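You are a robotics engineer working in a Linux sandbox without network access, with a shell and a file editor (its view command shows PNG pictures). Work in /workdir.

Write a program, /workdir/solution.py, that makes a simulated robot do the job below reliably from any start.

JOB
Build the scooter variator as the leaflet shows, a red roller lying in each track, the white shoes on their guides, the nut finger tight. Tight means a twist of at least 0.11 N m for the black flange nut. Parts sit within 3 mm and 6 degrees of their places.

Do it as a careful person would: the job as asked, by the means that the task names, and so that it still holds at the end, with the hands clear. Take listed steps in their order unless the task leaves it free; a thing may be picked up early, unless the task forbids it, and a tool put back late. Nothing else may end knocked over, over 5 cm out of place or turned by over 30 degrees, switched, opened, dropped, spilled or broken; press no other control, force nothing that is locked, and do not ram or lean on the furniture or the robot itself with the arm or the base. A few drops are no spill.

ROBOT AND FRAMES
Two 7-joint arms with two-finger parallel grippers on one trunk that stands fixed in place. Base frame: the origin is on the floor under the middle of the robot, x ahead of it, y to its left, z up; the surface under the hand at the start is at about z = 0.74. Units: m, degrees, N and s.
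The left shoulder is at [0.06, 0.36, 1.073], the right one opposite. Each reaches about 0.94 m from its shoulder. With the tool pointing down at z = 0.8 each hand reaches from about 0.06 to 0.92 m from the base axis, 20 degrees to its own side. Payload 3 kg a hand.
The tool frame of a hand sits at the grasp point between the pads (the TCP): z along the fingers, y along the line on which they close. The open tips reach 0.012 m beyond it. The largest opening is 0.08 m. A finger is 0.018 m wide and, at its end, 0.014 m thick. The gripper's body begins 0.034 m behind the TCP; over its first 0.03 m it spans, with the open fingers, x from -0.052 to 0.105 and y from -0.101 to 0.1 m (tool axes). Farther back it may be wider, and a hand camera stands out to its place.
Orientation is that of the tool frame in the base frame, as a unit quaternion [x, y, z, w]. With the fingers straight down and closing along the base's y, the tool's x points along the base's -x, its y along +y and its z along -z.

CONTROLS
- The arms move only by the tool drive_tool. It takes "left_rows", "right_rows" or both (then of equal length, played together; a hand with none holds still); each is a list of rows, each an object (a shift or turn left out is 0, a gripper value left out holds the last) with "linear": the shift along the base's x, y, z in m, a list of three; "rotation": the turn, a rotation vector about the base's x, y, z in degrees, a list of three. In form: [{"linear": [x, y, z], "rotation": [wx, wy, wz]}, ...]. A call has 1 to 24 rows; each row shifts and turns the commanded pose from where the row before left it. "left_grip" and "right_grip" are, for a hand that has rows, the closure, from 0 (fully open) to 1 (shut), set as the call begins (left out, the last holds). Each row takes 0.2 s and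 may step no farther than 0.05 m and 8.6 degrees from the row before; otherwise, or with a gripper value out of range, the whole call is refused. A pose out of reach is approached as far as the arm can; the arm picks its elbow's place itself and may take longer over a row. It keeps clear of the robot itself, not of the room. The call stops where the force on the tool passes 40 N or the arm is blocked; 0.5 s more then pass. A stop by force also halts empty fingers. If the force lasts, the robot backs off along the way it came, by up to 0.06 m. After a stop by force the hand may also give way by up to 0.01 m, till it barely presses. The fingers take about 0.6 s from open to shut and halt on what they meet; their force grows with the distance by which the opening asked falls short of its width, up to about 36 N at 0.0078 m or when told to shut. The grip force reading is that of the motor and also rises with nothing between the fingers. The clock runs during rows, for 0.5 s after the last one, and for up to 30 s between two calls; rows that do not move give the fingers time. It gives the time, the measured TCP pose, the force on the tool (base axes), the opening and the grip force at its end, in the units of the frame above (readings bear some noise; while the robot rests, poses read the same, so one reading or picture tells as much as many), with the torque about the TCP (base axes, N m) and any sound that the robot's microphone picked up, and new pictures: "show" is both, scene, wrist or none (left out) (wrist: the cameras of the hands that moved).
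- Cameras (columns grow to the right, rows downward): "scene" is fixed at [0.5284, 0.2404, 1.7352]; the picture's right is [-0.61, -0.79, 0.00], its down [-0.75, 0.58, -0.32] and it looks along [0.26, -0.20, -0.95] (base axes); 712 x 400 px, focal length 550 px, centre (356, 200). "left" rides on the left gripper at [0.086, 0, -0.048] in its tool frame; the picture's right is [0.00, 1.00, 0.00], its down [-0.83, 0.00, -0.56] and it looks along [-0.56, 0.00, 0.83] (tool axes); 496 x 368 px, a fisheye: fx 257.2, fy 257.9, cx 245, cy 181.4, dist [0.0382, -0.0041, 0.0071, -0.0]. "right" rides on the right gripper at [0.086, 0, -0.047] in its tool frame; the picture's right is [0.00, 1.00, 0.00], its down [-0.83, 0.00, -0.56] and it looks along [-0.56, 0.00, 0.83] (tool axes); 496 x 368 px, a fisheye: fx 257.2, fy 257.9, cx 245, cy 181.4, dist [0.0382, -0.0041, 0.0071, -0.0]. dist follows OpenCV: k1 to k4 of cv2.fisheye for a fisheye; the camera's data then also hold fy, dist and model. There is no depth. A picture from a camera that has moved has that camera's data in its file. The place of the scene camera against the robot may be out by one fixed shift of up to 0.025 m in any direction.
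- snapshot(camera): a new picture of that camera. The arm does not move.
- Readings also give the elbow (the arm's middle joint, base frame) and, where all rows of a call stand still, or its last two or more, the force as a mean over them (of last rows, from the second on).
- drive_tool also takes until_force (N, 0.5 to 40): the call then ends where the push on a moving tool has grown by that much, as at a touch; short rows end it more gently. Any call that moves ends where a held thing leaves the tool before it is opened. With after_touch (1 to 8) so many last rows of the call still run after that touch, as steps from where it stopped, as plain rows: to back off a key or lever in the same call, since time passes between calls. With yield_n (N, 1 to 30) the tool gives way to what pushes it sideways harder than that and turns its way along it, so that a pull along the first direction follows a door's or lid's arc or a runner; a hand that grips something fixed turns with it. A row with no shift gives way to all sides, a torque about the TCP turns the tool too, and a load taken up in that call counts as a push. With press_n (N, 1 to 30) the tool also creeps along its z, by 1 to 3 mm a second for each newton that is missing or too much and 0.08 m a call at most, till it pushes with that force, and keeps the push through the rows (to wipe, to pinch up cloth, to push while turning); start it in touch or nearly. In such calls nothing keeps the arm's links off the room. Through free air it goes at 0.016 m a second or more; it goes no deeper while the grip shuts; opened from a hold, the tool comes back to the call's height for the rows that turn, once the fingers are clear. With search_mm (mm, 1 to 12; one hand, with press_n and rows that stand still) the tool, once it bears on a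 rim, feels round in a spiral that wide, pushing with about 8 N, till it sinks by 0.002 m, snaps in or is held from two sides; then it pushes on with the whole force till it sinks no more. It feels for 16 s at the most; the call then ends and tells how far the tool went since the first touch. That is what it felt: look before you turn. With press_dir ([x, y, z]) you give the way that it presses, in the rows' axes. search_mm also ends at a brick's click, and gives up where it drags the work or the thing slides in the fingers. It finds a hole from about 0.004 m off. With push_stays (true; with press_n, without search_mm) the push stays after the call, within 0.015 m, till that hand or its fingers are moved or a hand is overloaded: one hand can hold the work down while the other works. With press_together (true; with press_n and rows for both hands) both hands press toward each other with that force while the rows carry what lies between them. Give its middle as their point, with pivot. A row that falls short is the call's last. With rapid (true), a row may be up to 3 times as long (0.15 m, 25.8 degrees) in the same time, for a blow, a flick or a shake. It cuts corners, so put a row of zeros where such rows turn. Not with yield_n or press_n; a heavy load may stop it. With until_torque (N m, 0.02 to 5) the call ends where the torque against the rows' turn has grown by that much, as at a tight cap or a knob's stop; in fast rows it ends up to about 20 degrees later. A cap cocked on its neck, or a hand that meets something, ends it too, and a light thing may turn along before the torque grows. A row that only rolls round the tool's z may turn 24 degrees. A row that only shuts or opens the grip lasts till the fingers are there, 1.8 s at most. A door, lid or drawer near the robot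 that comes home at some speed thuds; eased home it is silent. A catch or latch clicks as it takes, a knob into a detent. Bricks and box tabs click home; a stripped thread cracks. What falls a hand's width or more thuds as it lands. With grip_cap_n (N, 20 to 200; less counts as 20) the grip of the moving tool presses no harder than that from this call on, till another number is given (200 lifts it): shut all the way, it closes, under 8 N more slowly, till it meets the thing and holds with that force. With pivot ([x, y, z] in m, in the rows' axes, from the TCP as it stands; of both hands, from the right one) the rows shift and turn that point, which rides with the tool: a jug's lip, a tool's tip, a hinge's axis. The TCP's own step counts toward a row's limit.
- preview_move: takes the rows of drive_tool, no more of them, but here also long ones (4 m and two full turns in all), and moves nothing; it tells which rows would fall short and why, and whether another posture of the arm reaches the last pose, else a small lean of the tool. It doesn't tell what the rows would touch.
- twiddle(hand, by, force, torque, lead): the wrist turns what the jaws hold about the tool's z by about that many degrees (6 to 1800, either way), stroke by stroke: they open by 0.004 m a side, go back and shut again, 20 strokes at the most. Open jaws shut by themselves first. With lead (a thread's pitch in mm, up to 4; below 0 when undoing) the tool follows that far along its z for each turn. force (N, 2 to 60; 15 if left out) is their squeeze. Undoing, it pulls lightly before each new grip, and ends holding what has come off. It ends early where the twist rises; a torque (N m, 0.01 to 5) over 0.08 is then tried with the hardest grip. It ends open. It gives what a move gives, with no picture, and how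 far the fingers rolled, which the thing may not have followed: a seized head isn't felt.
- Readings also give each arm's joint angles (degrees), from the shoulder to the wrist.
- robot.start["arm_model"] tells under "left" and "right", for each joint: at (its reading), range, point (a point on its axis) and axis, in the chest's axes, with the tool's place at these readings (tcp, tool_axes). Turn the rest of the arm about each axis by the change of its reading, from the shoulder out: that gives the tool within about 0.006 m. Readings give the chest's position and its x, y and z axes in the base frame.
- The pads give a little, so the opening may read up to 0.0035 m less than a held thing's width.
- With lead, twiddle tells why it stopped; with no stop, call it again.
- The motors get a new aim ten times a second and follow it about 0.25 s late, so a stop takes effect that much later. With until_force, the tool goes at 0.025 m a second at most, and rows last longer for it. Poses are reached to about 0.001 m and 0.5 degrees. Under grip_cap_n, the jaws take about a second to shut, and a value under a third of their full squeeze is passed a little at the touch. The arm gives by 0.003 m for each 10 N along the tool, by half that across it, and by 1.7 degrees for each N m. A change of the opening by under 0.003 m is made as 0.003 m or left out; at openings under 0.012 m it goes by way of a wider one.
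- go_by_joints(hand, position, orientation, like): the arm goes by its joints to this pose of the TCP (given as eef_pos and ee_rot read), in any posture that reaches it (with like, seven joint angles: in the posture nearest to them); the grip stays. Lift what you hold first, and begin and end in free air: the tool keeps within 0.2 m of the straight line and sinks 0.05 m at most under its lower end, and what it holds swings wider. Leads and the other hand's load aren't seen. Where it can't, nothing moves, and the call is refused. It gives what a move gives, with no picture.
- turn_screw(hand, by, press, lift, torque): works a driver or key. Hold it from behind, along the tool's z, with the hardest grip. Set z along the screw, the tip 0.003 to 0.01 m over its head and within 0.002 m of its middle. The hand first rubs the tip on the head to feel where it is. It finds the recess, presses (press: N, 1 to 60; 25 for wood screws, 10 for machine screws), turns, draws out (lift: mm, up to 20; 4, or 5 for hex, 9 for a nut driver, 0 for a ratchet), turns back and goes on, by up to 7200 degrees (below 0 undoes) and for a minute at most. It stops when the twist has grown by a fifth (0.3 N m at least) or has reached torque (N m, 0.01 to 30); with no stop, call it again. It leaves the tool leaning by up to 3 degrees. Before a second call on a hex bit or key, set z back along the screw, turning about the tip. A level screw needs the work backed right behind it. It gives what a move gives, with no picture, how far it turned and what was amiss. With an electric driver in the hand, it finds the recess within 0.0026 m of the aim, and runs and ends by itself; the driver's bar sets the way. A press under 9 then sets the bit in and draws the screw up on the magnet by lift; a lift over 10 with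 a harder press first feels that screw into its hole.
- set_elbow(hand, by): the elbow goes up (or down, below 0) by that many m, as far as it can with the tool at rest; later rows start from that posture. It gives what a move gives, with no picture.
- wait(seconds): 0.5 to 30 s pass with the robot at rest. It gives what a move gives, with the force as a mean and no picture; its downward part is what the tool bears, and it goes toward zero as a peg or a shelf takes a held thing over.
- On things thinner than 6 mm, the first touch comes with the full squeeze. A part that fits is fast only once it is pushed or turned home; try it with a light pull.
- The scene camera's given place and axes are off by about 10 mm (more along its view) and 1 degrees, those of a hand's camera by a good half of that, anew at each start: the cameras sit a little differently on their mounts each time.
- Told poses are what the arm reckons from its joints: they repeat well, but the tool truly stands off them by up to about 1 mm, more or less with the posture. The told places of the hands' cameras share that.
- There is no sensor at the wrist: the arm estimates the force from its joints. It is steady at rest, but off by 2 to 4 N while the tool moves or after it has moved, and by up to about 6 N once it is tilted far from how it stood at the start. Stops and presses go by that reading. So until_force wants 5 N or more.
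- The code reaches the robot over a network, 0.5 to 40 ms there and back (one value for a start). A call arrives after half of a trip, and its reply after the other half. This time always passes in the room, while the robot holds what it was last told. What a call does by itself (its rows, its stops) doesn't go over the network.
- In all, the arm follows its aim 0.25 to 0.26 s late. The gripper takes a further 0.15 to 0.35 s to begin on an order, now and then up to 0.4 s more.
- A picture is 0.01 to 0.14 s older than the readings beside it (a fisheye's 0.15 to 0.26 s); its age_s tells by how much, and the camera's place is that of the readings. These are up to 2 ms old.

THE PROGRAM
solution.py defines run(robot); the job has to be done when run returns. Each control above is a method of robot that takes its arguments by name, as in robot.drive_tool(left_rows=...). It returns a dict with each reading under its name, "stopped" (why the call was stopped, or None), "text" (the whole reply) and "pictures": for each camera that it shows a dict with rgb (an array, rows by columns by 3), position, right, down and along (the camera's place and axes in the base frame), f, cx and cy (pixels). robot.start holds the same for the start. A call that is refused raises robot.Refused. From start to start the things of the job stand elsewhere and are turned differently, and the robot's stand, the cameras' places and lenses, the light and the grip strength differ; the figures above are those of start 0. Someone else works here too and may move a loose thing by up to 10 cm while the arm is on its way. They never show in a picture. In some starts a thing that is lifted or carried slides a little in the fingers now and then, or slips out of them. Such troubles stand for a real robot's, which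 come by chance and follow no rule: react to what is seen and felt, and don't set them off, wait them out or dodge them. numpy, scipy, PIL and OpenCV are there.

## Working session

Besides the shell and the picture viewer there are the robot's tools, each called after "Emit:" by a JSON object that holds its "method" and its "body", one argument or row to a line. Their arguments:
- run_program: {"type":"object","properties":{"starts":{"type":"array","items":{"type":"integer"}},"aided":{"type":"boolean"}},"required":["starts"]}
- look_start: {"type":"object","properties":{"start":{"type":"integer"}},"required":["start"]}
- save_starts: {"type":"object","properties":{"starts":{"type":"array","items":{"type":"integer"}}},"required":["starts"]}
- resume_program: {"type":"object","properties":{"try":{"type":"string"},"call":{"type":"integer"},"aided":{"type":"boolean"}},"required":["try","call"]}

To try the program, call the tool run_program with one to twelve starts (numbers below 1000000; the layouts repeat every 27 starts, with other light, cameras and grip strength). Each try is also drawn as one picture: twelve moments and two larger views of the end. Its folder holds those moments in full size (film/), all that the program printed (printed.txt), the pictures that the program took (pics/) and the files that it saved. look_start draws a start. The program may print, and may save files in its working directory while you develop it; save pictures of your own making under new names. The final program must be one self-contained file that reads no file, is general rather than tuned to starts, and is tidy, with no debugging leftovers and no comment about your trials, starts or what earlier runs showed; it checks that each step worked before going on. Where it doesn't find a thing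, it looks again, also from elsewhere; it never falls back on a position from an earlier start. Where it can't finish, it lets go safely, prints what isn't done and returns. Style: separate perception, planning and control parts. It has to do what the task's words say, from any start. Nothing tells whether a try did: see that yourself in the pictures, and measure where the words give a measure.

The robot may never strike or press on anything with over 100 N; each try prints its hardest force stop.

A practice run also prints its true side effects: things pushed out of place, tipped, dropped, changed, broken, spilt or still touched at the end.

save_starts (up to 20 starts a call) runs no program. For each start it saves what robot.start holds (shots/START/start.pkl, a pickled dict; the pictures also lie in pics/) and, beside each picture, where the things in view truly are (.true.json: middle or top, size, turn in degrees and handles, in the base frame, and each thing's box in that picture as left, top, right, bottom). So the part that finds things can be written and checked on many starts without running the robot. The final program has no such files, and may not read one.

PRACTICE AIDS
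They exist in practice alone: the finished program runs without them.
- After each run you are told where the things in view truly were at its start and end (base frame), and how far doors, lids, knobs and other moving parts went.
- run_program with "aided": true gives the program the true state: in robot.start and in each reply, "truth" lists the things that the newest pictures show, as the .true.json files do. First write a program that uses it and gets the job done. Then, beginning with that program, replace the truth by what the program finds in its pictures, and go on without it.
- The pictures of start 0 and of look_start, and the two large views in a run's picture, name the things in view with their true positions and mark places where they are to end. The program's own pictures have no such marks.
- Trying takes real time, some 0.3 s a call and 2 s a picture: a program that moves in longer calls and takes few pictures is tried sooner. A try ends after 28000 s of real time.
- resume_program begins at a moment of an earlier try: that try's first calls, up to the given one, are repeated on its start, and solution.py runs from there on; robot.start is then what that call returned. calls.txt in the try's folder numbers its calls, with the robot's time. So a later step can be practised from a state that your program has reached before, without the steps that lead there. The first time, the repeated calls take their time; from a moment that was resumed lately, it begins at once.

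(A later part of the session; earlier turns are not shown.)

```bash
cd /workdir; cat src/c_vision.py
```

```text
# ======================================================================================
# Perception: cameras and the fitting of shapes to pictures
# ======================================================================================

FIXED = 0.01


class Picture:
    """One picture with its lens. 'told' is the camera pose that the robot reports."""

    def __init__(self, data):
        self.rgb = np.ascontiguousarray(data["rgb"])
        self.image = cv2.GaussianBlur(self.rgb.astype(np.float32), (0, 0), 0.6)
        self.focal = np.array([data["f"], data.get("fy", data["f"])], float)
        self.centre = np.array([data["cx"], data["cy"]], float)
        self.dist = np.array(data["dist"], float) if data.get("model") == "fisheye" else None
        axes = np.array([data["right"], data["down"], data["along"]], float).T
        self.told = pose(np.array(data["position"]) * 1000, Rotation.from_matrix(axes).as_matrix())
        self._field = None

    def _stretch(self, angle):
        return 1 + sum(k * angle ** (2 * i + 2) for i, k in enumerate(self.dist))

    def project(self, points):
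        """Pixels of points given in the camera frame."""
        if self.dist is None:
            scale = 1 / np.maximum(points[..., 2], 1e-6)
        else:
            radius = np.hypot(points[..., 0], points[..., 1]) + 1e-9
            angle = np.arctan2(radius, points[..., 2])
            scale = angle * self._stretch(np.minimum(angle, 1.4)) / radius
        return points[..., :2] * scale[..., None] * self.focal + self.centre

    def rays(self, pixels):
        """Directions, in the camera frame, of pixels."""
        flat = (np.asarray(pixels, float) - self.centre) / self.focal
        radius = np.linalg.norm(flat, axis=-1, keepdims=True) + 1e-9
        angle = np.arctan(radius)
        if self.dist is not None:
            for _ in range(8):
                angle = radius / self._stretch(angle)
        return np.concatenate([flat / radius * np.sin(angle), np.cos(angle)], -1)

    def inside(self, pixels, margin=5):
        return np.all((pixels > margin) & (pixels < np.array(self.rgb.shape[1::-1]) - 1 - margin), -1)

    def from_above(self, camera, centre, half, step):
        """The picture laid onto the level plane through centre, and each cell's place."""
        ticks = np.arange(-half, half + step, step)
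        places = np.stack([*np.meshgrid(centre[0] + ticks, centre[1] + ticks, indexing="ij"),
                           np.full((len(ticks),) * 2, centre[2])], -1)
        pixels = self.project(apply(invert(camera), places)).astype(np.float32)
        return cv2.remap(self.image, pixels[..., 0], pixels[..., 1], cv2.INTER_LINEAR), places

    def edge_field(self):
        """Per pixel, the edge direction as a doubled angle; length 1 on a clear edge, 0 off it."""
        if self._field is None:
            image = cv2.GaussianBlur(np.sqrt(self.image + 6) * 20, (0, 0), 0.6)
            gx, gy = (cv2.Sobel(image, cv2.CV_32F, *order, scale=1 / 8) for order in ((1, 0), (0, 1)))
            xx, yy, xy = (cv2.GaussianBlur(a.mean(-1), (0, 0), 0.6) for a in (gx * gx, gy * gy, gx * gy))
            floor = 4 + 2 * np.median(xx + yy)
            self._field = np.stack([xx - yy, 2 * xy], -1) / (xx + yy + floor)[..., None]
        return self._field

    def nearest_edges(self, pixels, normals, reach):
        """Offset along each normal to the likeliest edge within reach, and how far to trust it."""
        steps = np.arange(-reach - 1.5, reach + 1.51, 0.5)
        across = normals[:, ::-1] * [-1, 1]
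        profile = 0
        for side in (-1, 0, 1):
            grid = ((pixels + side * across)[:, None] + steps[:, None] * normals[:, None]).astype(np.float32)
            profile += cv2.remap(self.image, grid[..., 0], grid[..., 1], cv2.INTER_CUBIC,
                                 borderMode=cv2.BORDER_REPLICATE) / 3
        slope = np.sqrt(((profile[:, 2:] - profile[:, :-2]) ** 2).mean(-1))
        before, here, after, steps = slope[:, :-2], slope[:, 1:-1], slope[:, 2:], steps[2:-2]
        merit = ((here >= before) & (here > after)) * np.sqrt(here) * np.exp(-0.5 * (steps / (0.6 * reach)) ** 2)
        best = np.arange(len(pixels)), merit.argmax(1)
        bend = np.minimum(before[best] - 2 * here[best] + after[best], -1e-6)
        trust = (merit[best] > 0) * np.clip((here[best] - 2) / 6, 0, 1)
        return (trust > 0) * (steps[best[1]] + 0.25 * (before[best] - after[best]) / bend), trust


class Shot(Picture):
    """A hand camera's picture, with the hand's pose and opening, the camera's place on the hand
    and the colour in which it shows the bench."""

    def __init__(self, data, hand, opening, mount=None, wood=None):
        super().__init__(data)
        self.hand, self.opening, self.wood = hand, opening, wood
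        self.mount = invert(hand) @ self.told if mount is None else mount
        self.blockers = [(finger_shape(opening), hand)]
        self._red = None

    @property
    def camera(self):
        return self.hand @ self.mount

    def for_kind(self, kind):
        """The shot as it shows this kind of part best: for a red one, blind to grey and to wood."""
        if kind.tint != "red":
            return self
        if self._red is None:
            self._red = copy.copy(self)
            self._red.image = np.clip(self.image @ np.float32([[1.6] * 3, [-3.0] * 3, [1.4] * 3]) + 70, 0, 400)
            self._red._field = None
        return self._red

    def pixels(self, points):
        return self.project(apply(invert(self.camera), points))

    def on_plane(self, pixels, origin, normal=UP):
        eye, rays = self.camera[:3, 3], self.rays(pixels) @ self.camera[:3, :3].T
        return eye + rays * (((origin - eye) @ normal) / (rays @ normal))[..., None]

    def sees(self, points, own=None):
        """Which of these points lie in the picture with nothing known, but their own shape, in front of them."""
        clear = self.inside(self.pixels(points))
        for shape, frame in self.blockers:
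            if shape is not own:
                back = invert(frame)
                clear &= ~shape.hides(apply(back, points), apply(back, self.camera[:3, 3]))
        return clear

    def trace(self, shape, local):
        """The visible edge points of a shape posed in the camera frame, their pixels and normals."""
        eye = invert(local)[:3, 3]
        points, tangents = shape.edges(eye)
        keep = ~shape.hides(points, eye)
        if shape.boxes or shape.tubes:
            keep &= self.sees(apply(self.camera @ local, points), shape)
        points, tangents = points[keep], tangents[keep]
        pixels = self.project(apply(local, points))
        along = self.project(apply(local, points + tangents)) - pixels
        return points, pixels, along[:, ::-1] * [-1, 1] / (np.linalg.norm(along, axis=1, keepdims=True) + 1e-9)

    def match(self, shape, frame, span=0):
        """How well the shape's edges agree with the picture (0 to 1), at the best shift within
        span pixels, and that shift; None if too little of the shape is in view."""
        _, pixels, normals = self.trace(shape, invert(self.camera) @ frame)
        if len(pixels) < 0.2 * len(shape.points):
            return None, np.zeros(2)
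        field = cv2.copyMakeBorder(self.edge_field(), span, span, span, span, cv2.BORDER_CONSTANT)
        columns, rows = np.rint(np.clip(pixels, 0, np.array(self.rgb.shape[1::-1]) - 1)).astype(int).T
        windows = sliding_window_view(field, (2 * span + 1, 2 * span + 1), axis=(0, 1))[rows, columns]
        doubled = np.c_[normals[:, 0] ** 2 - normals[:, 1] ** 2, 2 * normals[:, 0] * normals[:, 1]]
        scores = np.tensordot(doubled.astype(np.float32), windows, 2) / len(pixels)
        row, column = np.unravel_index(scores.argmax(), scores.shape)
        return float(scores.max()), np.array([column - span, row - span], float)


def align(sights, sigma, reaches, start=None):
    """Least-squares fit of shapes to the edges in pictures.

    sights holds (shot, shape, place), where place(x) is the shape's pose in the camera frame.
    x is drawn toward 0 by its prior spread sigma; reaches are the search widths, in pixels."""
    sigma = np.asarray(sigma, float)
    u = np.zeros(len(sigma)) if start is None else start / sigma
    for reach in reaches:
        slopes, misses, trusts = [np.zeros((0, len(u)))], [np.zeros(0)], [np.zeros(0)]
        for shot, shape, place in sights:
            points, pixels, normals = shot.trace(shape, place(u * sigma))
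            if len(points) == 0:
                continue
            offsets, trust = shot.nearest_edges(pixels, normals, reach)
            moved = [shot.project(apply(place((u + step) * sigma), points)) for step in 1e-3 * np.eye(len(u))]
            slopes.append(((np.array(moved) - pixels) * normals).sum(-1).T * 1e3)
            misses.append(offsets)
            trusts.append(trust)
        slope, miss, trust = np.vstack(slopes), np.concatenate(misses), np.concatenate(trusts)
        step = np.zeros(len(u))
        for k in range(12):
            weight = trust / (1 + ((slope @ step - miss) / max(0.6, 0.5 * reach * 0.8 ** k)) ** 2) ** 2
            step = np.linalg.solve(slope.T @ (slope * weight[:, None]) + np.eye(len(u)), slope.T @ (weight * miss) - u)
        u = u + step
    return u * sigma


def refine(shots, shape, frame, axes, sigma, reaches=(3, 2, 1.5)):
    """The pose of a shape fitted to the shots; sigma is its freedom along and about the given axes."""
    local = invert(axes) @ frame
    sights = [(shot, shape, lambda x, view=invert(shot.camera) @ axes: view @ nudged(np.eye(4), x) @ local)
              for shot in shots]
    return axes @ nudged(np.eye(4), align(sights, sigma, reaches)) @ local


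def scan(shot, shape, frames, span, anchor=(0, 0, 0), normal=UP):
    """Each pose slid within its plane to where it suits the shot best: (score, pose), best first."""
    found = []
    for frame in frames:
        score, shift = shot.match(shape, frame, span)
        if score is not None:
            point = apply(frame, anchor)
            found.append((score, shifted(frame, shot.on_plane(shot.pixels(point) + shift, point, normal) - point)))
    return sorted(found, key=lambda item: -item[0])


# ======================================================================================
# Perception: the fixture and the calibration of the hand cameras
# ======================================================================================


def is_blue(image):
    red, green, blue = np.moveaxis(image, -1, 0)
    return (blue > 1.45 * red + 6) & (blue > 1.1 * green)


def find_base(picture, camera, centre, half):
    """Rough pose of the blue base, found as a square of its size; None if there is none."""
    step = 2.0
    image, places = picture.from_above(camera, centre + BASE_TOP * UP, half, step)
    count, labels, stats, _ = cv2.connectedComponentsWithStats(
        cv2.morphologyEx(is_blue(image).astype(np.uint8), cv2.MORPH_CLOSE, np.ones((3, 3))))
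    for label in sorted(range(1, count), key=lambda k: -stats[k, cv2.CC_STAT_AREA])[:4]:
        middle, sides, yaw = cv2.minAreaRect(places[labels == label][:, :2].astype(np.float32))
        if max(abs(side - 2 * BASE_HALF) for side in sides) < 22:
            return pose((*middle, centre[2]), spin(wrap(yaw, 90)))
    return None


def mount_from_pads(shots):
    """The camera's place on the hand, as far as the fingers in its pictures tell it."""
    pads = [pad_shape(shot.opening) for shot in shots]
    nominal, best = shots[0].mount, (-1.0, None)
    for depth in np.arange(-12, 12.1, 2):
        guess = nominal @ pose((0, 0, depth))
        tip = apply(invert(guess), (8, 0, 4))
        shifts, scores = [], []
        for shot, shape in zip(shots, pads):
            score, shift = shot.match(shape, shot.camera @ invert(guess), 40)
            scores.append(score)
            shifts.append(shift)
        if np.mean(scores) > best[0]:
            seen = shots[0].rays(shots[0].project(tip) + np.median(shifts, 0)) * np.linalg.norm(tip)
            best = np.mean(scores), guess @ pose(tip - seen)
    sights = [(shot, shape, lambda x: invert(nudged(best[1], x))) for shot, shape in zip(shots, pads)]
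    return nudged(best[1], align(sights, [4, 4, 4, 0.5, 0.5, 0.5], (4, 3, 2, 1.5)))


def calibrate(shots, fixture):
    """From shots of the bare fixture: the camera's place on the hand, the poses of the base and
    of the pulley, and how well they fit.

    Each shot may stand a little off the pose that the arm reports for it."""
    mount = mount_from_pads(shots)
    for shot in shots:
        shot.mount = mount
    seen = [found[0][1] for found in (scan(shot, BASE, [fixture], 25, (0, 0, 25)) for shot in shots) if found]
    fixture = pose(np.median([frame[:3, 3] for frame in seen], 0), fixture[:3, :3])
    sigma = [3, 3, 3, 1, 1, 1] + [4, 4, 3, 0.15, 0.15, 3] + [0.25, 0.25, 0.25, 0.06, 0.06, 0.06] * len(shots)

    def fit(frames, reaches, start=None):
        sights = [(shot, pad_shape(shot.opening), lambda x: invert(nudged(mount, x))) for shot in shots]
        for (k, shot), (shape, frame) in itertools.product(enumerate(shots), frames):
            sights.append((shot, shape, lambda x, k=k, hand=shot.hand, frame=frame:
                           invert(nudged(hand, x[12 + 6 * k:]) @ nudged(mount, x)) @ nudged(fixture, x[6:]) @ frame))
        return align(sights, sigma, reaches, start)

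    x = fit([(BASE, np.eye(4))], (7, 5, 3, 2))
    for shot in shots:
        shot.mount = nudged(mount, x)
    turns = [pose(rotation=spin(yaw)) for yaw in range(-60, 60, 2)]
    on_base = max(turns, key=lambda t: sum(shot.match(PULLEY, nudged(fixture, x[6:]) @ t, 1)[0] or 0 for shot in shots))
    pulley = nudged(fixture, x[6:]) @ on_base
    pulley = refine(shots, PULLEY, pulley, pulley, [FIXED] * 5 + [2])
    on_base = pose(rotation=spin(bearing((invert(nudged(fixture, x[6:])) @ pulley)[:3, 0])))
    x = fit([(BASE, np.eye(4)), (PULLEY, on_base)], (2, 1.5), x)
    mount, base = nudged(mount, x), nudged(fixture, x[6:])
    for shot in shots:
        shot.mount = mount
    score = np.mean([shot.match(PULLEY, base @ on_base, 2)[0] or 0 for shot in shots])
    return mount, base, base @ on_base, score
```

```bash
cd /workdir; cat src/d_parts.py
```

```text
# ======================================================================================
# Perception: loose parts and the bench
# ======================================================================================

FAIR_MATCH, SURE_MATCH, CLEAR_MATCH = 0.42, 0.55, 0.62


def chroma(image):
    """Logarithms of red and of blue over green, which hardly change with the light."""
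    logs = np.log(cv2.GaussianBlur(image, (0, 0), 0.8) + 8)
    return logs[..., [0, 2]] - logs[..., [1]]


def wood_chroma(shots, fixture):
    """The bench's colour as this camera shows it, taken from a ring round the fixture."""
    ring = apply(fixture, [radius * heading(yaw) for radius in (105, 115, 125) for yaw in range(0, 360, 4)])
    samples = []
    for shot in shots:
        columns, rows = np.rint(shot.pixels(ring[shot.sees(ring)])).astype(int).T
        samples.append(chroma(shot.image)[rows, columns])
    samples = np.vstack(samples)
    return np.median(samples[samples[:, 0] - samples[:, 1] > 0.25], 0)


@functools.lru_cache(maxsize=4)
def tints(shot):
    """Masks of the colour classes in a shot."""
    red, blue = np.moveaxis(chroma(shot.image) - shot.wood, -1, 0)
    return {"red": red > 0.3, "gold": (red < -0.07) & (blue < 0.03), "grey": (blue > 0.16) & (red < 0.02) & (red > -0.5),
            "wood": (np.abs(red + 0.3 * blue) < 0.06) & (np.abs(blue) < 0.15)}


def silhouette(shot, points, grow=0):
    """Mask of the convex outline of these points."""
    mask = np.zeros(shot.rgb.shape[:2], np.uint8)
    hull = cv2.convexHull(np.rint(np.clip(shot.pixels(points), -2000, 2000)).astype(np.int32))
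    cv2.fillConvexPoly(mask, hull, 1)
    if grow:
        cv2.polylines(mask, [hull], True, 1, 2 * grow)
    return mask > 0


@functools.lru_cache(maxsize=4)
def covered(shot):
    """Mask of the fingers and whatever else is known to stand in the way."""
    mask = np.zeros(shot.rgb.shape[:2], bool)
    for shape, frame in shot.blockers:
        for points in shape.solids():
            if shot.inside(shot.pixels(apply(frame, points)), -40).any():
                mask |= silhouette(shot, apply(frame, points), 2)
    return mask


class Part:
    """A part at rest: its pose, which of its kind's rests that is, and how well it was seen."""

    def __init__(self, kind, frame, rest=0, score=1.0):
        self.kind, self.pose, self.rest, self.score = kind, frame, rest, score

    @property
    def middle(self):
        return apply(self.pose, self.kind.middle)

    @property
    def points(self):
        return apply(self.pose, self.kind.shape.points)

    @property
    def yaw(self):
        return bearing((self.pose[:3, :3] @ self.kind.rests[self.rest][0][:3, :3].T)[:, 0])


def colour_fits(shot, kind, frame):
    """Whether the picture has the part's colour where it would show."""
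    masks, whole = tints(shot), silhouette(shot, apply(frame, kind.shape.points))
    inner = whole & ~covered(shot)
    if inner.sum() < max(20, 0.5 * whole.sum()):
        return False
    around = silhouette(shot, apply(frame, kind.shape.points), 12) & masks["wood"] & ~inner
    if around.any():
        light = shot.image / np.median(shot.image[around], 0)
        if kind is SHOE and np.percentile(light[inner][:, 2], 70) < 1.25:
            return False
        if kind is NUT and np.percentile(light[inner][:, 0], 75) > 0.55:
            return False
    if kind is PLATE:
        return np.mean(~masks["wood"][inner]) > 0.6
    return np.mean(masks[kind.tint][inner]) > (0.08 if kind is SLEEVE else 0.3)


def settle(shots, part):
    """The part refitted to the shots, as it lies: free to slide and turn on its level."""
    shots, shape = [shot.for_kind(part.kind) for shot in shots], part.kind.shape
    freedom = [4, 4, 0.2, FIXED, FIXED, 6 if part.kind.rests[part.rest][1] else FIXED]
    frame = refine(shots, shape, part.pose, pose(part.middle), freedom)
    return Part(part.kind, frame, part.rest, np.mean([shot.match(shape, frame)[0] or 0.0 for shot in shots]))


def anchor(part):
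    """The point of a part at which its colour shows. A standing sleeve mirrors the bench but for its top."""
    return part.middle + (21 * UP if part.kind is SLEEVE and part.rest == 0 else 0)


def guesses(shot, kind, rest, pixel, level):
    """Poses in which a part of this kind, lying this way, would show at the pixel."""
    frame, symmetry = kind.rests[rest]
    for yaw in np.arange(0, symmetry or 1, min(12, 200 / kind.radius)):
        turned = pose((0, 0, level), spin(yaw)) @ frame
        point = anchor(Part(kind, turned, rest))
        yield shifted(turned, shot.on_plane(pixel, point) - point)


def identify(shots, pixel, kinds, level):
    """The part that best explains the last shot round a pixel, and agrees with the others; or None.
    A part counts as tipped over only where that fits clearly better than its usual rest."""
    shot, best, bar = shots[-1], None, FAIR_MATCH
    scale = shot.focal[0] / np.linalg.norm(shot.on_plane(pixel, level * UP) - shot.camera[:3, 3])
    for tipped in (False, True):
        for kind in kinds:
            span = int(scale * (20 if kind is PLATE or kind is SLEEVE and tipped else 11)) + 2
            rests = range(1, len(kind.rests)) if tipped else (0,)
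            for rest, top in itertools.product(rests, (0, RACK_TOP) if kind is ROLLER else (0,)):
                tried = scan(shot.for_kind(kind), kind.shape, guesses(shot, kind, rest, pixel, level + top), span, kind.middle)
                for _, frame in (item for item in tried[:3] if item[0] > 0.25):
                    part = settle(shots, Part(kind, frame, rest))
                    if part.score > bar and colour_fits(shot, kind, part.pose):
                        best, bar = part, part.score
        bar = max(CLEAR_MATCH, bar + 0.1 / scale)
    return best


def in_hand(shot, kind, expected):
    """The pose of a held part in the tool frame, and how well it fits. One picture hardly tells
    depth, so the part is taken to sit as expected unless it is clearly seen to have slid."""
    shot = shot.for_kind(kind)
    axes, start = shot.hand @ pose((0, 0, 7)), shot.hand @ expected

    def score(frame, span=0):
        return shot.match(kind.shape, frame, span)[0] or 0.0

    def slid(x, z, swivel):
        return axes @ pose((x, 0, z), turn((0, swivel, 0))) @ invert(axes) @ start

    best = refine([shot], kind.shape, start, axes, [0.8, 0.25, 0.1, 0.3, 0.5, 0.7])
    moved = np.linalg.norm(apply(best, kind.middle) - apply(start, kind.middle))
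    if moved > 1.5 or score(best) < 0.55:
        swivels = (0,) if kind is ROLLER else range(-24, 25, 6)
        tried = [(score(slid(x, z, swivel), 1) - 0.012 * abs(x) - 0.002 * abs(swivel), x, z, swivel)
                 for x in (-4, -2, 0, 2, 4) for z in np.arange(-4, 10.1, 1.0) for swivel in swivels]
        fits = [refine([shot], kind.shape, slid(*slide), axes, [0.5, 0.25, 2, 0.4, 3, 0.7])
                for _, *slide in sorted(tried, reverse=True)[:3]]
        best = max(fits + [best], key=lambda frame: score(frame) + 0.03 * (frame is best and moved < 1.5))
    return invert(shot.hand) @ best, score(best)


def on_seat(shots, kind, frame):
    """The part that should be at this pose, refitted to the shots."""
    shots = [shot.for_kind(kind) for shot in shots]
    frame = refine(shots, kind.shape, frame, pose(apply(frame, kind.middle)), [0.6, 0.6, 0.6, 0.7, 0.7, 2])
    scores = [score for score, _ in (shot.match(kind.shape, frame) for shot in shots) if score is not None]
    return Part(kind, frame, score=np.mean(scores) if scores else 0.0)


class Bench:
    """What is known of the bench: the fixture, the bare wood, the loose parts and the filled seats."""

    STEP, HALF, LEAN = 4.0, 560.0, 1.9

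    def __init__(self, fixture, base):
        self.fixture, self.base, self.level = fixture, base, fixture[2, 3]
        self.shape = fixture_shape(bearing((invert(fixture) @ base)[:3, 0]))
        self.parts, self.seated = [], []
        ticks = np.arange(-self.HALF, self.HALF + self.STEP, self.STEP)
        self.cells = fixture[:3, 3] + np.stack([*np.meshgrid(ticks, ticks, indexing="ij"), np.zeros((len(ticks),) * 2)], -1)
        self.seen = np.zeros(self.cells.shape[:2], bool)
        self.wood = np.zeros(self.cells.shape[:2], bool)

    def cell(self, points):
        index = np.rint((np.asarray(points)[..., :2] - self.cells[0, 0, :2]) / self.STEP).astype(int)
        return tuple(np.moveaxis(np.clip(index, 0, len(self.cells) - 1), -1, 0))

    def distances(self, point):
        return np.linalg.norm(self.cells[..., :2] - point[:2], axis=-1)

    def of_kind(self, kind):
        return [part for part in self.parts if part.kind is kind]

    def top(self):
        """The cells of the bench top: those within the outline of all the wood seen."""
        mask = np.zeros(self.wood.shape, np.uint8)
        if self.wood.any():
            cv2.fillConvexPoly(mask, cv2.convexHull(cv2.findNonZero(self.wood.astype(np.uint8))), 1)
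        return mask > 0

    def under(self, part):
        """The cells that a part hides, or may hide in a slanting view."""
        return self.top() & (self.distances(part.middle) < part.kind.radius + 20)

    def take(self, part):
        """Notes that a part has been lifted off."""
        self.parts.remove(part)
        self.wood |= self.under(part)

    def add(self, part):
        """Notes a part, unless one that was seen better stands in its place."""
        rivals = [other for other in self.parts
                  if gap(other.middle, part.middle) < 0.6 * (other.kind.radius + part.kind.radius)]
        if all(part.score > other.score for other in rivals):
            self.parts = [other for other in self.parts if other not in rivals] + [part]

    def observe(self, shot):
        """Takes in a shot: maps the wood, forgets the parts that are gone and looks for new ones."""
        masks, hidden = tints(shot), covered(shot).copy()
        self._map(shot, masks["wood"], hidden)
        for part in sorted(self.parts, key=lambda part: np.linalg.norm(part.middle - shot.camera[:3, 3])):
            outline = silhouette(shot, part.points)
            in_view = shot.inside(shot.pixels(part.points)).all() and (outline & hidden).sum() < 0.1 * outline.sum()
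            if in_view and self._sharpness(shot, part.middle) > 0.6 and not colour_fits(shot, part.kind, part.pose):
                self.parts.remove(part)
            else:
                hidden |= silhouette(shot, part.points, 3)
        for tint in ("gold", "red", "grey"):
            self._search(shot, masks[tint] & ~hidden, [kind for kind in KINDS if kind.tint == tint])

    @staticmethod
    def _sharpness(shot, point):
        """Pixels to the mm at a point."""
        return shot.focal[0] / np.linalg.norm(point - shot.camera[:3, 3])

    def _map(self, shot, wood, hidden):
        pixels = shot.pixels(self.cells)
        rays = self.cells - shot.camera[:3, 3]
        fresh = shot.inside(pixels, 3) & (-rays[..., 2] > 0.4 * np.linalg.norm(rays, axis=-1))
        columns, rows = np.rint(pixels[fresh]).astype(int).T
        bare = np.zeros_like(fresh)
        bare[fresh] = (wood & ~hidden)[rows, columns]
        fresh[fresh] = ~hidden[rows, columns]
        count, labels, stats, _ = cv2.connectedComponentsWithStats(
            cv2.morphologyEx(bare.astype(np.uint8), cv2.MORPH_OPEN, np.ones((3, 3))))
        self.wood |= (labels > 0) & (stats[labels, cv2.CC_STAT_AREA] > (90 / self.STEP) ** 2)
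        self.seen |= fresh

    def _search(self, shot, left, kinds):
        top = self.top() & (self.distances(self.fixture[:3, 3]) < self.HALF - 40)
        while True:
            count, labels, stats, centres = cv2.connectedComponentsWithStats(left.astype(np.uint8))
            label = 1 + np.argmax(stats[1:, cv2.CC_STAT_AREA]) if count > 1 else 0
            if label == 0 or stats[label, cv2.CC_STAT_AREA] < 15:
                return
            place = shot.on_plane(centres[label], (self.level + 10) * UP)
            sharpness = self._sharpness(shot, place)
            area = stats[label, cv2.CC_STAT_AREA] / sharpness ** 2
            likely = [kind for kind in kinds if 0.3 < area / kind.radius ** 2 < 10]
            part = None
            if likely and sharpness > 0.6 and place[2] < shot.camera[2, 3] and top[self.cell(place)] and self._amid_wood(place):
                part = identify([shot], centres[label], likely, self.level)
            taken = silhouette(shot, part.points, 3) if part else False
            left &= ~(taken if np.sum(taken & (labels == label)) >= 15 else labels == label)
            if part and top[self.cell(part.middle)]:
                self.add(part)

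    def _amid_wood(self, place):
        ring = place + np.array([radius * heading(yaw) for radius in (30, 55) for yaw in range(0, 360, 20)])
        return self.wood[self.cell(ring)].sum() > 0.3 * self.seen[self.cell(ring)].sum()

    def _fixture_heights(self):
        radius = self.distances(self.fixture[:3, 3])
        to_guide = np.min([self.distances(apply(self.fixture, 44 * heading(yaw))) for yaw in GUIDES], 0)
        to_edge = np.abs(apply(invert(self.base), self.cells)[..., :2]).max(-1) - BASE_HALF
        deck = PLATE_TOP + 1 if any(seat.kind is PLATE for seat in self.seated) else RIM_TOP
        return np.select([radius < 16, to_guide < 15, radius < 55, to_edge < 3],
                         [SHAFT_TOP, GUIDE_TOP + 3, deck, BASE_TOP + 7], 0.0)

    def heights(self, without=None):
        """Per cell, the height above the bench that the hand has to clear. Whatever stands behind
        the bare wood is taken for a leaflet that leans back."""
        known = self._fixture_heights()
        explained = known > 0
        for part in self.parts:
            points, distance = part.points, self.distances(part.middle)
            spread = np.linalg.norm(points[:, :2] - part.middle[:2], axis=1)
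            explained |= distance < spread.max() + 20
            for within in (16, np.inf) if part is not without else ():
                ring = (spread < within) & (spread > (0 if within == 16 else 16))
                if ring.any():
                    known = np.maximum(known, (points[ring, 2].max() + 2 - self.level) * (distance < spread[ring].max() + 1))
        foreign = (self.seen & self.top() & ~self.wood & ~explained).astype(np.uint8)
        foreign = cv2.morphologyEx(foreign, cv2.MORPH_OPEN, np.ones((6, 6)))
        back = np.where(self.wood | explained, self.cells[..., 0], -np.inf).max(0)
        back = np.where(back > self.fixture[0, 3] + BASE_HALF, back, np.inf)
        back = sliding_window_view(np.pad(back, 2, "edge"), 5).min(-1)
        behind = self.cells[..., 0] - back
        return np.maximum(known, np.where(behind > 0, 12 + self.LEAN * behind, 35.0 * foreign))
```

```bash
cd /workdir; cat src/e_plan.py
```

```text
# ======================================================================================
# Planning: reach, clearance, grasps and ways
# ======================================================================================

DOWN = np.diag([-1.0, 1.0, -1.0])
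NEVER = np.inf


def tool(position, yaw, tilt=0, toward=0):
    """A tool pose: fingers down, turned by yaw, then tilted so that they point toward a heading."""
    return pose(position, turn(-tilt * heading(toward + 90)) @ spin(yaw) @ DOWN)


def backed(frame, distance):
    """The tool pose drawn back along its fingers."""
    return frame @ pose((0, 0, -distance))


def lowest_tip(frame):
    return frame[2, 3] + FINGER_TIP * frame[2, 2] - 9 * abs(frame[2, 0])


def lattice(xs, ys, zs):
    return np.array(list(itertools.product(xs, ys, zs)), float)


BODY = np.vstack([lattice(np.linspace(-52, 105, 20), np.linspace(-101, 101, 25), [-34]),
                  lattice([-52, 105], np.linspace(-101, 101, 13), [-64, -94]),
                  lattice(np.linspace(-52, 105, 10), [-101, 101], [-64, -94])])


@functools.lru_cache(maxsize=None)
def hand_points(opening):
    """Points all over the side of the hand that can meet something, in the tool frame."""
    sections = (9, 0, 14.5, FINGER_TIP), (9, 0, 14.5, -4), (10, 14, 24, -6), (12, 24, 31, -16)
    return np.vstack([BODY] + [lattice(np.linspace(-x, x, 5), side * (opening / 2 + np.linspace(inner, outer, 4)), [z])
                               for (x, inner, outer, z), side in itertools.product(sections, (-1, 1))])


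class Reach:
    """What one arm can reach, and the way its tool takes between two poses."""

    WRIST, OFFSET, EASY, LIMIT = 207.0, 88.0, 696.0, 711.0

    def __init__(self, side, chest):
        self.side = side
        sign = 1 if side == "left" else -1
        self.shoulder = chest + (60, 360 * sign, 0)
        self.mid_roll = -45 * sign

    def stretch(self, frame):
        arm = frame[:3, 3] - self.WRIST * frame[:3, 2] - self.shoulder
        along = arm @ frame[:3, 2]
        return np.hypot(along, np.linalg.norm(arm - along * frame[:3, 2]) - self.OFFSET)

    def split(self, frame):
        """The tool's lean as a turn vector, its yaw as the wrist would wind to it, and how far
        that is from the middle of the wrist's range."""
        lean = turn_onto(-UP, frame[:3, 2])
        middle = bearing(frame[:3, 3] - self.shoulder) + self.mid_roll
        roll = wrap(bearing(-(lean.T @ frame[:3, 0])) - middle)
        return turn_vector(lean), middle + roll, abs(roll)

    def cost(self, frame):
        stretch = self.stretch(frame)
        if stretch > self.LIMIT:
            return NEVER
        roll = self.split(frame)[2]
        return NEVER if roll > 154 else (max(0, stretch - self.EASY) / 6) ** 2 + (max(0, roll - 130) / 20) ** 2

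    def way(self, start, end, stride=35, swing=8):
        """Poses from start (left out) to end, a row apart."""
        (lean_a, yaw_a, _), (lean_b, yaw_b, _) = self.split(start), self.split(end)
        shift = end[:3, 3] - start[:3, 3]
        count = int(max(np.linalg.norm(shift) / stride, (abs(yaw_b - yaw_a) + np.linalg.norm(lean_b - lean_a)) / swing)) + 1
        return [pose(start[:3, 3] + shift * t, turn(lean_a + (lean_b - lean_a) * t) @ spin(yaw_a + (yaw_b - yaw_a) * t) @ DOWN)
                for t in np.arange(1, count + 1) / count]


class Room:
    """The free space over the bench, leaving out the part that is being handled."""

    def __init__(self, bench, without=None):
        self.bench = bench
        self.tight = bench.level + bench.heights(without)
        self.loose = cv2.dilate(self.tight, np.ones((5, 5)))

    def headroom(self, frame, points, loose=False):
        points = apply(frame, points)
        return np.min(points[:, 2] - (self.loose if loose else self.tight)[self.bench.cell(points)])

    def cost(self, frame, points):
        if self.headroom(frame, points) < 1.5:
            return NEVER
        return 0.2 * np.clip(6 - self.headroom(frame, points, True), 0, 10)

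    def route(self, reach, start, end, points):
        """Poses to pass from start to end, no higher over the bench than it takes to clear all."""
        way = [start] + reach.way(start, end, 12, 5)
        levels = np.array([frame[2, 3] + 14 - self.headroom(frame, points, True) for frame in way])
        levels = np.maximum(levels, min(start[2, 3], end[2, 3]))
        apart = np.abs(np.subtract.outer(np.arange(len(way)), np.arange(len(way))))
        levels[[0, -1]] = np.maximum(levels[[0, -1]], (start[2, 3], end[2, 3]))
        levels = (levels - 14 * np.maximum(apart - 3, 0)).max(1)
        raised = [shifted(frame, (level - frame[2, 3]) * UP) for frame, level in zip(way, levels)]
        return raised[:-1:3] + [raised[-1], end]


class Grasp:
    """A way to hold a part: the tool's pose about the vertical through the part's middle.

    tips is the height of the finger tips over the part's middle, offset the distance by which the
    part sits toward the camera, and tilt the turn that lifts the camera. cant lifts one finger and
    skew turns both about the vertical; the part gives way to these two as the fingers shut."""

    def __init__(self, part, yaw, width, tips, tilt=0, offset=0, cant=0, skew=0):
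        self.kind, self.yaw, self.width, self.tips = part.kind, yaw, width, tips
        self.tilt, self.offset, self.cant, self.skew = tilt, offset, cant, skew
        self.opening = width + 12 + round(abs(skew) / 4)
        self.awkwardness = abs(tilt) / 12 + abs(cant) / 4 + abs(skew) / 6
        self.part_yaw = part.yaw
        self.aim_at(part)

    def aim_at(self, part):
        """Sets the tool's pose for the part as it now lies, and the part's pose in the shut hand."""
        symmetry = part.kind.rests[part.rest][1]
        turned = wrap(part.yaw - self.part_yaw, symmetry) if symmetry else 0
        square = pose(rotation=spin(self.yaw + turned) @ DOWN @ turn((0, self.tilt, 0)))
        square[:3, 3] = part.middle - apply(square, (self.offset, 0, 5))
        square[2, 3] += part.middle[2] + self.tips - lowest_tip(square)
        self.held = invert(square) @ part.pose
        give = spin(self.skew) @ turn(self.cant * square[:3, 0])
        self.pose = pose(part.middle, give) @ pose(-part.middle) @ square


def grasps(part, fitting):
    """The ways to hold a part. For fitting, only those that leave its lower portion free to go in."""
    kind, yaw = part.kind, part.yaw
    tilts = (0, 6, -6, 12, -12, 18, -18) if fitting else (0, 8, -8, 16, -16, 24, 30, 36, 42)
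    skews = (0,) if fitting else (0, 10, -10, 20, -20)
    if kind is ROLLER:
        offsets = (-4.5, 4.5) if fitting else (0,)
        for flip, offset, cant in itertools.product((0, 180), offsets, (0, 3, -3, 6, -6, 9, -9)):
            yield Grasp(part, yaw + flip, 14, -2.5, 0, offset, cant)
        return
    if kind is SHOE:
        sides = [(yaw + flip, 18, 0.5) for flip in (0, 180)] + [(yaw + flip, 16, -3) for flip in (90, 270) if not fitting]
    elif kind is NUT:
        sides = [(yaw + flip, 17, -2) for flip in range(0, 360, 60)]
        tilts, skews = (0,) if fitting else tilts, skews[:3]
    else:
        sides, skews = [(any_yaw, 24, 9 if kind is SLEEVE else 2.5) for any_yaw in range(0, 360, 10)], (0,)
    for (side, width, tips), tilt, skew in itertools.product(sides, tilts, skews):
        yield Grasp(part, side, width, tips, tilt, skew=skew)


class Seat:
    """A part's place in the variator, in the pulley's frame.

    narrows are the heights over the seat at which the part has to be lined up with something, floor
    the lowest level to which the finger tips may go. The part is lowered toward the height depth,
    and is in if it comes within slack of that."""

    TRACK_FINGERS = 23.0

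    def __init__(self, kind, yaw=0):
        self.kind, self.yaw = kind, yaw
        position, rotation, self.narrows, self.floor, self.depth, self.slack = {
            SLEEVE: ((0, 0, 12), (0, 0, 0), (SHAFT_TOP - 12,), 47.0, -2.5, 6.0),
            ROLLER: ((26.0, 0, 38.0), (90, 0, 0), (20.0,), 46.3, 0.0, 1.3),
            PLATE: ((0, 0, 54), (0, 0, 0), (SHAFT_TOP - 54, GUIDE_TOP - 55), 0.0, -2.5, 5.5),
            SHOE: ((40.1, 0, 50.3), (0, 0, 0), (GUIDE_TOP - 50.3,), 0.0, -3.5, 6.0),
            NUT: ((0, 0, 69), (0, 0, 0), (SHAFT_TOP - 69,), 0.0, 6.0, 4.5)}[kind]
        self.pose = pose(rotation=spin(yaw)) @ pose(position, turn(rotation))
        self.entry = self.narrows[0]

    def holds(self, frame):
        """Whether a part at this pose sits right."""
        off = invert(self.pose) @ frame
        twist = abs(wrap(bearing(off[:3, 0]), self.kind.period)) if self.kind in (PLATE, SHOE) else 0
        return (np.linalg.norm(apply(off, self.kind.middle) - self.kind.middle) < 2.2
                and max(angle_between(off[:3, 2], UP), twist) < 5)

    def equals(self):
        """The turns of the part, in its own frame, that leave it just as well seated."""
        if self.kind is ROLLER:
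            return [turn((flip, 0, 0)) @ spin(yaw) for flip in (0, 180) for yaw in range(0, 360, 3)]
        return [spin(yaw) for yaw in range(0, 360, self.kind.period or 15)]

    def tool_pose(self, fixture, equal, held, height=0):
        """The tool pose that holds the part at a height over the seat, as far as the fingers may go down.
        Over a track, the fingers keep between the shaft and the guides."""
        frame = pose(height * UP) @ self.pose @ pose(rotation=equal) @ invert(held)
        frame[2, 3] += max(0, self.floor - lowest_tip(frame))
        if self.kind is ROLLER:
            frame[:3, 3] += (self.TRACK_FINGERS - apply(frame, (0, 0, 9)) @ heading(self.yaw)) * heading(self.yaw)
        return fixture @ frame

    def cost(self, fixture, frame, held):
        """How ill a tool pose suits this seat."""
        local = invert(fixture @ pose(rotation=spin(self.yaw))) @ frame
        tilt = angle_between(local[:3, 2], -UP)
        if self.kind is ROLLER:
            return tilt / 5 + 0.5 * (local[0, 0] < 0) if tilt < 10 and 25.7 < (local @ held)[0, 3] < 33 else NEVER
        if self.kind is NUT and (tilt > 2 or gap(local[:3, 3], (0, 0)) > 2):
            return NEVER
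        if self.kind is SHOE:
            return 3.0 * (local[0, 0] < 0)
        return 0.5 * (1 + frame[0, 0])


class Planner:
    """Chooses viewpoints, grasps, and places to set a part down within the fitting hand's reach."""

    def __init__(self, bench, fitter, helper):
        self.bench, self.fitter, self.helper = bench, fitter, helper

    def viewpoint(self, reach, here, mount, target, distance):
        """(cost, tool pose) from which the camera looks steeply down on a target."""
        room, best = Room(self.bench), (NEVER, None)
        for yaw, tilt in itertools.product(range(0, 360, 20), (34, 22, 10)):
            frame = pose(rotation=spin(yaw) @ DOWN @ turn((0, tilt, 0)))
            frame[:3, 3] = target - apply(frame @ mount, (0, 0, distance))
            frame[2, 3] += max(0, 16 - room.headroom(frame, hand_points(80), True))
            cost = (reach.cost(frame) + (34 - tilt) / 8 + abs(reach.split(frame)[1] - reach.split(here)[1]) / 200
                    + np.linalg.norm(frame[:3, 3] - here[:3, 3]) / 400)
            if cost < best[0]:
                best = cost, frame
        return best

    @staticmethod
    def pick_cost(reach, room, grasp):
        cost = reach.cost(grasp.pose) + grasp.awkwardness
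        if cost < NEVER:
            cost += max(room.cost(backed(grasp.pose, back), hand_points(grasp.opening)) for back in (0, 12, 24))
        return cost

    def picks(self, reach, room, part, fitting):
        """(cost, grasp) for all grasps that this arm can make, best first."""
        found = [(self.pick_cost(reach, room, grasp), grasp) for grasp in grasps(part, fitting)]
        return sorted((item for item in found if item[0] < NEVER), key=lambda item: item[0])

    def seating(self, room, seat, held):
        """(cost, equal): the best of the seat's equal turns for a part held this way."""
        fixture, best = self.bench.fixture, (NEVER, None)
        for equal in seat.equals():
            frame = seat.tool_pose(fixture, equal, held)
            cost = seat.cost(fixture, frame, held)
            if cost < best[0]:
                cost += self.fitter.cost(frame)
            if cost < best[0]:
                cost += room.cost(frame, BODY)
            if cost < best[0]:
                best = cost, equal
        return best

    def fitting(self, part, seat, room=None):
        """(cost, grasp) with which the fitting hand can take the part straight to its seat."""
        room, best = room or Room(self.bench, part), (NEVER, None)
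        if part.rest == 0:
            for cost, grasp in self.picks(self.fitter, room, part, True)[:24]:
                if cost < best[0]:
                    cost += self.seating(room, seat, grasp.held)[0]
                if cost < best[0]:
                    best = cost, grasp
        return best

    def spots(self, room, part):
        """(cost, place) for free places on the bench within the fitting hand's reach, best first."""
        bench = self.bench
        bare = (bench.wood | bench.under(part)) & (room.tight < bench.level + 1)
        margin = cv2.distanceTransform(bare.astype(np.uint8), cv2.DIST_L2, 5) * bench.STEP - part.kind.radius
        found = [(gap(place, part.middle) / 150 + max(0, 45 - free) / 20, place)
                 for place, free in zip(bench.cells[::4, ::4].reshape(-1, 3), margin[::4, ::4].ravel())
                 if free > 12 and self.fitter.stretch(tool(place + 15 * UP, 0)) < Reach.EASY]
        return sorted(found, key=lambda item: item[0])

    def landing(self, room, part, seat, holds):
        """(reach, grasp, pose): the best of these holds (cost, reach, grasp), and where to set the
        part down with it so that it can be fitted from there; or None."""
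        best = NEVER, None
        for (way_cost, place), yaw in itertools.product(self.spots(room, part), (0, 40, -40, 90, -90, 180)):
            goal, options = pose(place, spin(yaw + part.yaw)) @ part.kind.rests[0][0], []
            for cost, reach, grasp in holds:
                cost, frame = cost + way_cost + abs(yaw) / 90, goal @ invert(grasp.held)
                if cost + 1 < best[0]:
                    cost += reach.cost(frame)
                if cost + 1 < best[0]:
                    options.append((cost + room.cost(frame, hand_points(grasp.opening)), reach, grasp))
            cost, reach, grasp = min(options, key=lambda item: item[0], default=(NEVER, None, None))
            if cost + 1 < best[0]:
                cost += self.fitting(Part(part.kind, goal), seat, room)[0]
                if cost < best[0]:
                    best = cost, (reach, grasp, goal)
        return best[1]

    def ferrying(self, part, seat):
        """(reach, grasp, pose): which arm moves a part that can't be fitted from where it lies, how, and to where."""
        room, holds = Room(self.bench, part), {}
        for reach in (self.helper, self.fitter):
            for cost, grasp in self.picks(reach, room, part, False):
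                holds.setdefault((reach.side, grasp.tilt, grasp.width), (cost, reach, grasp))
        return self.landing(room, part, seat, sorted(holds.values(), key=lambda item: item[0])[:8])
```

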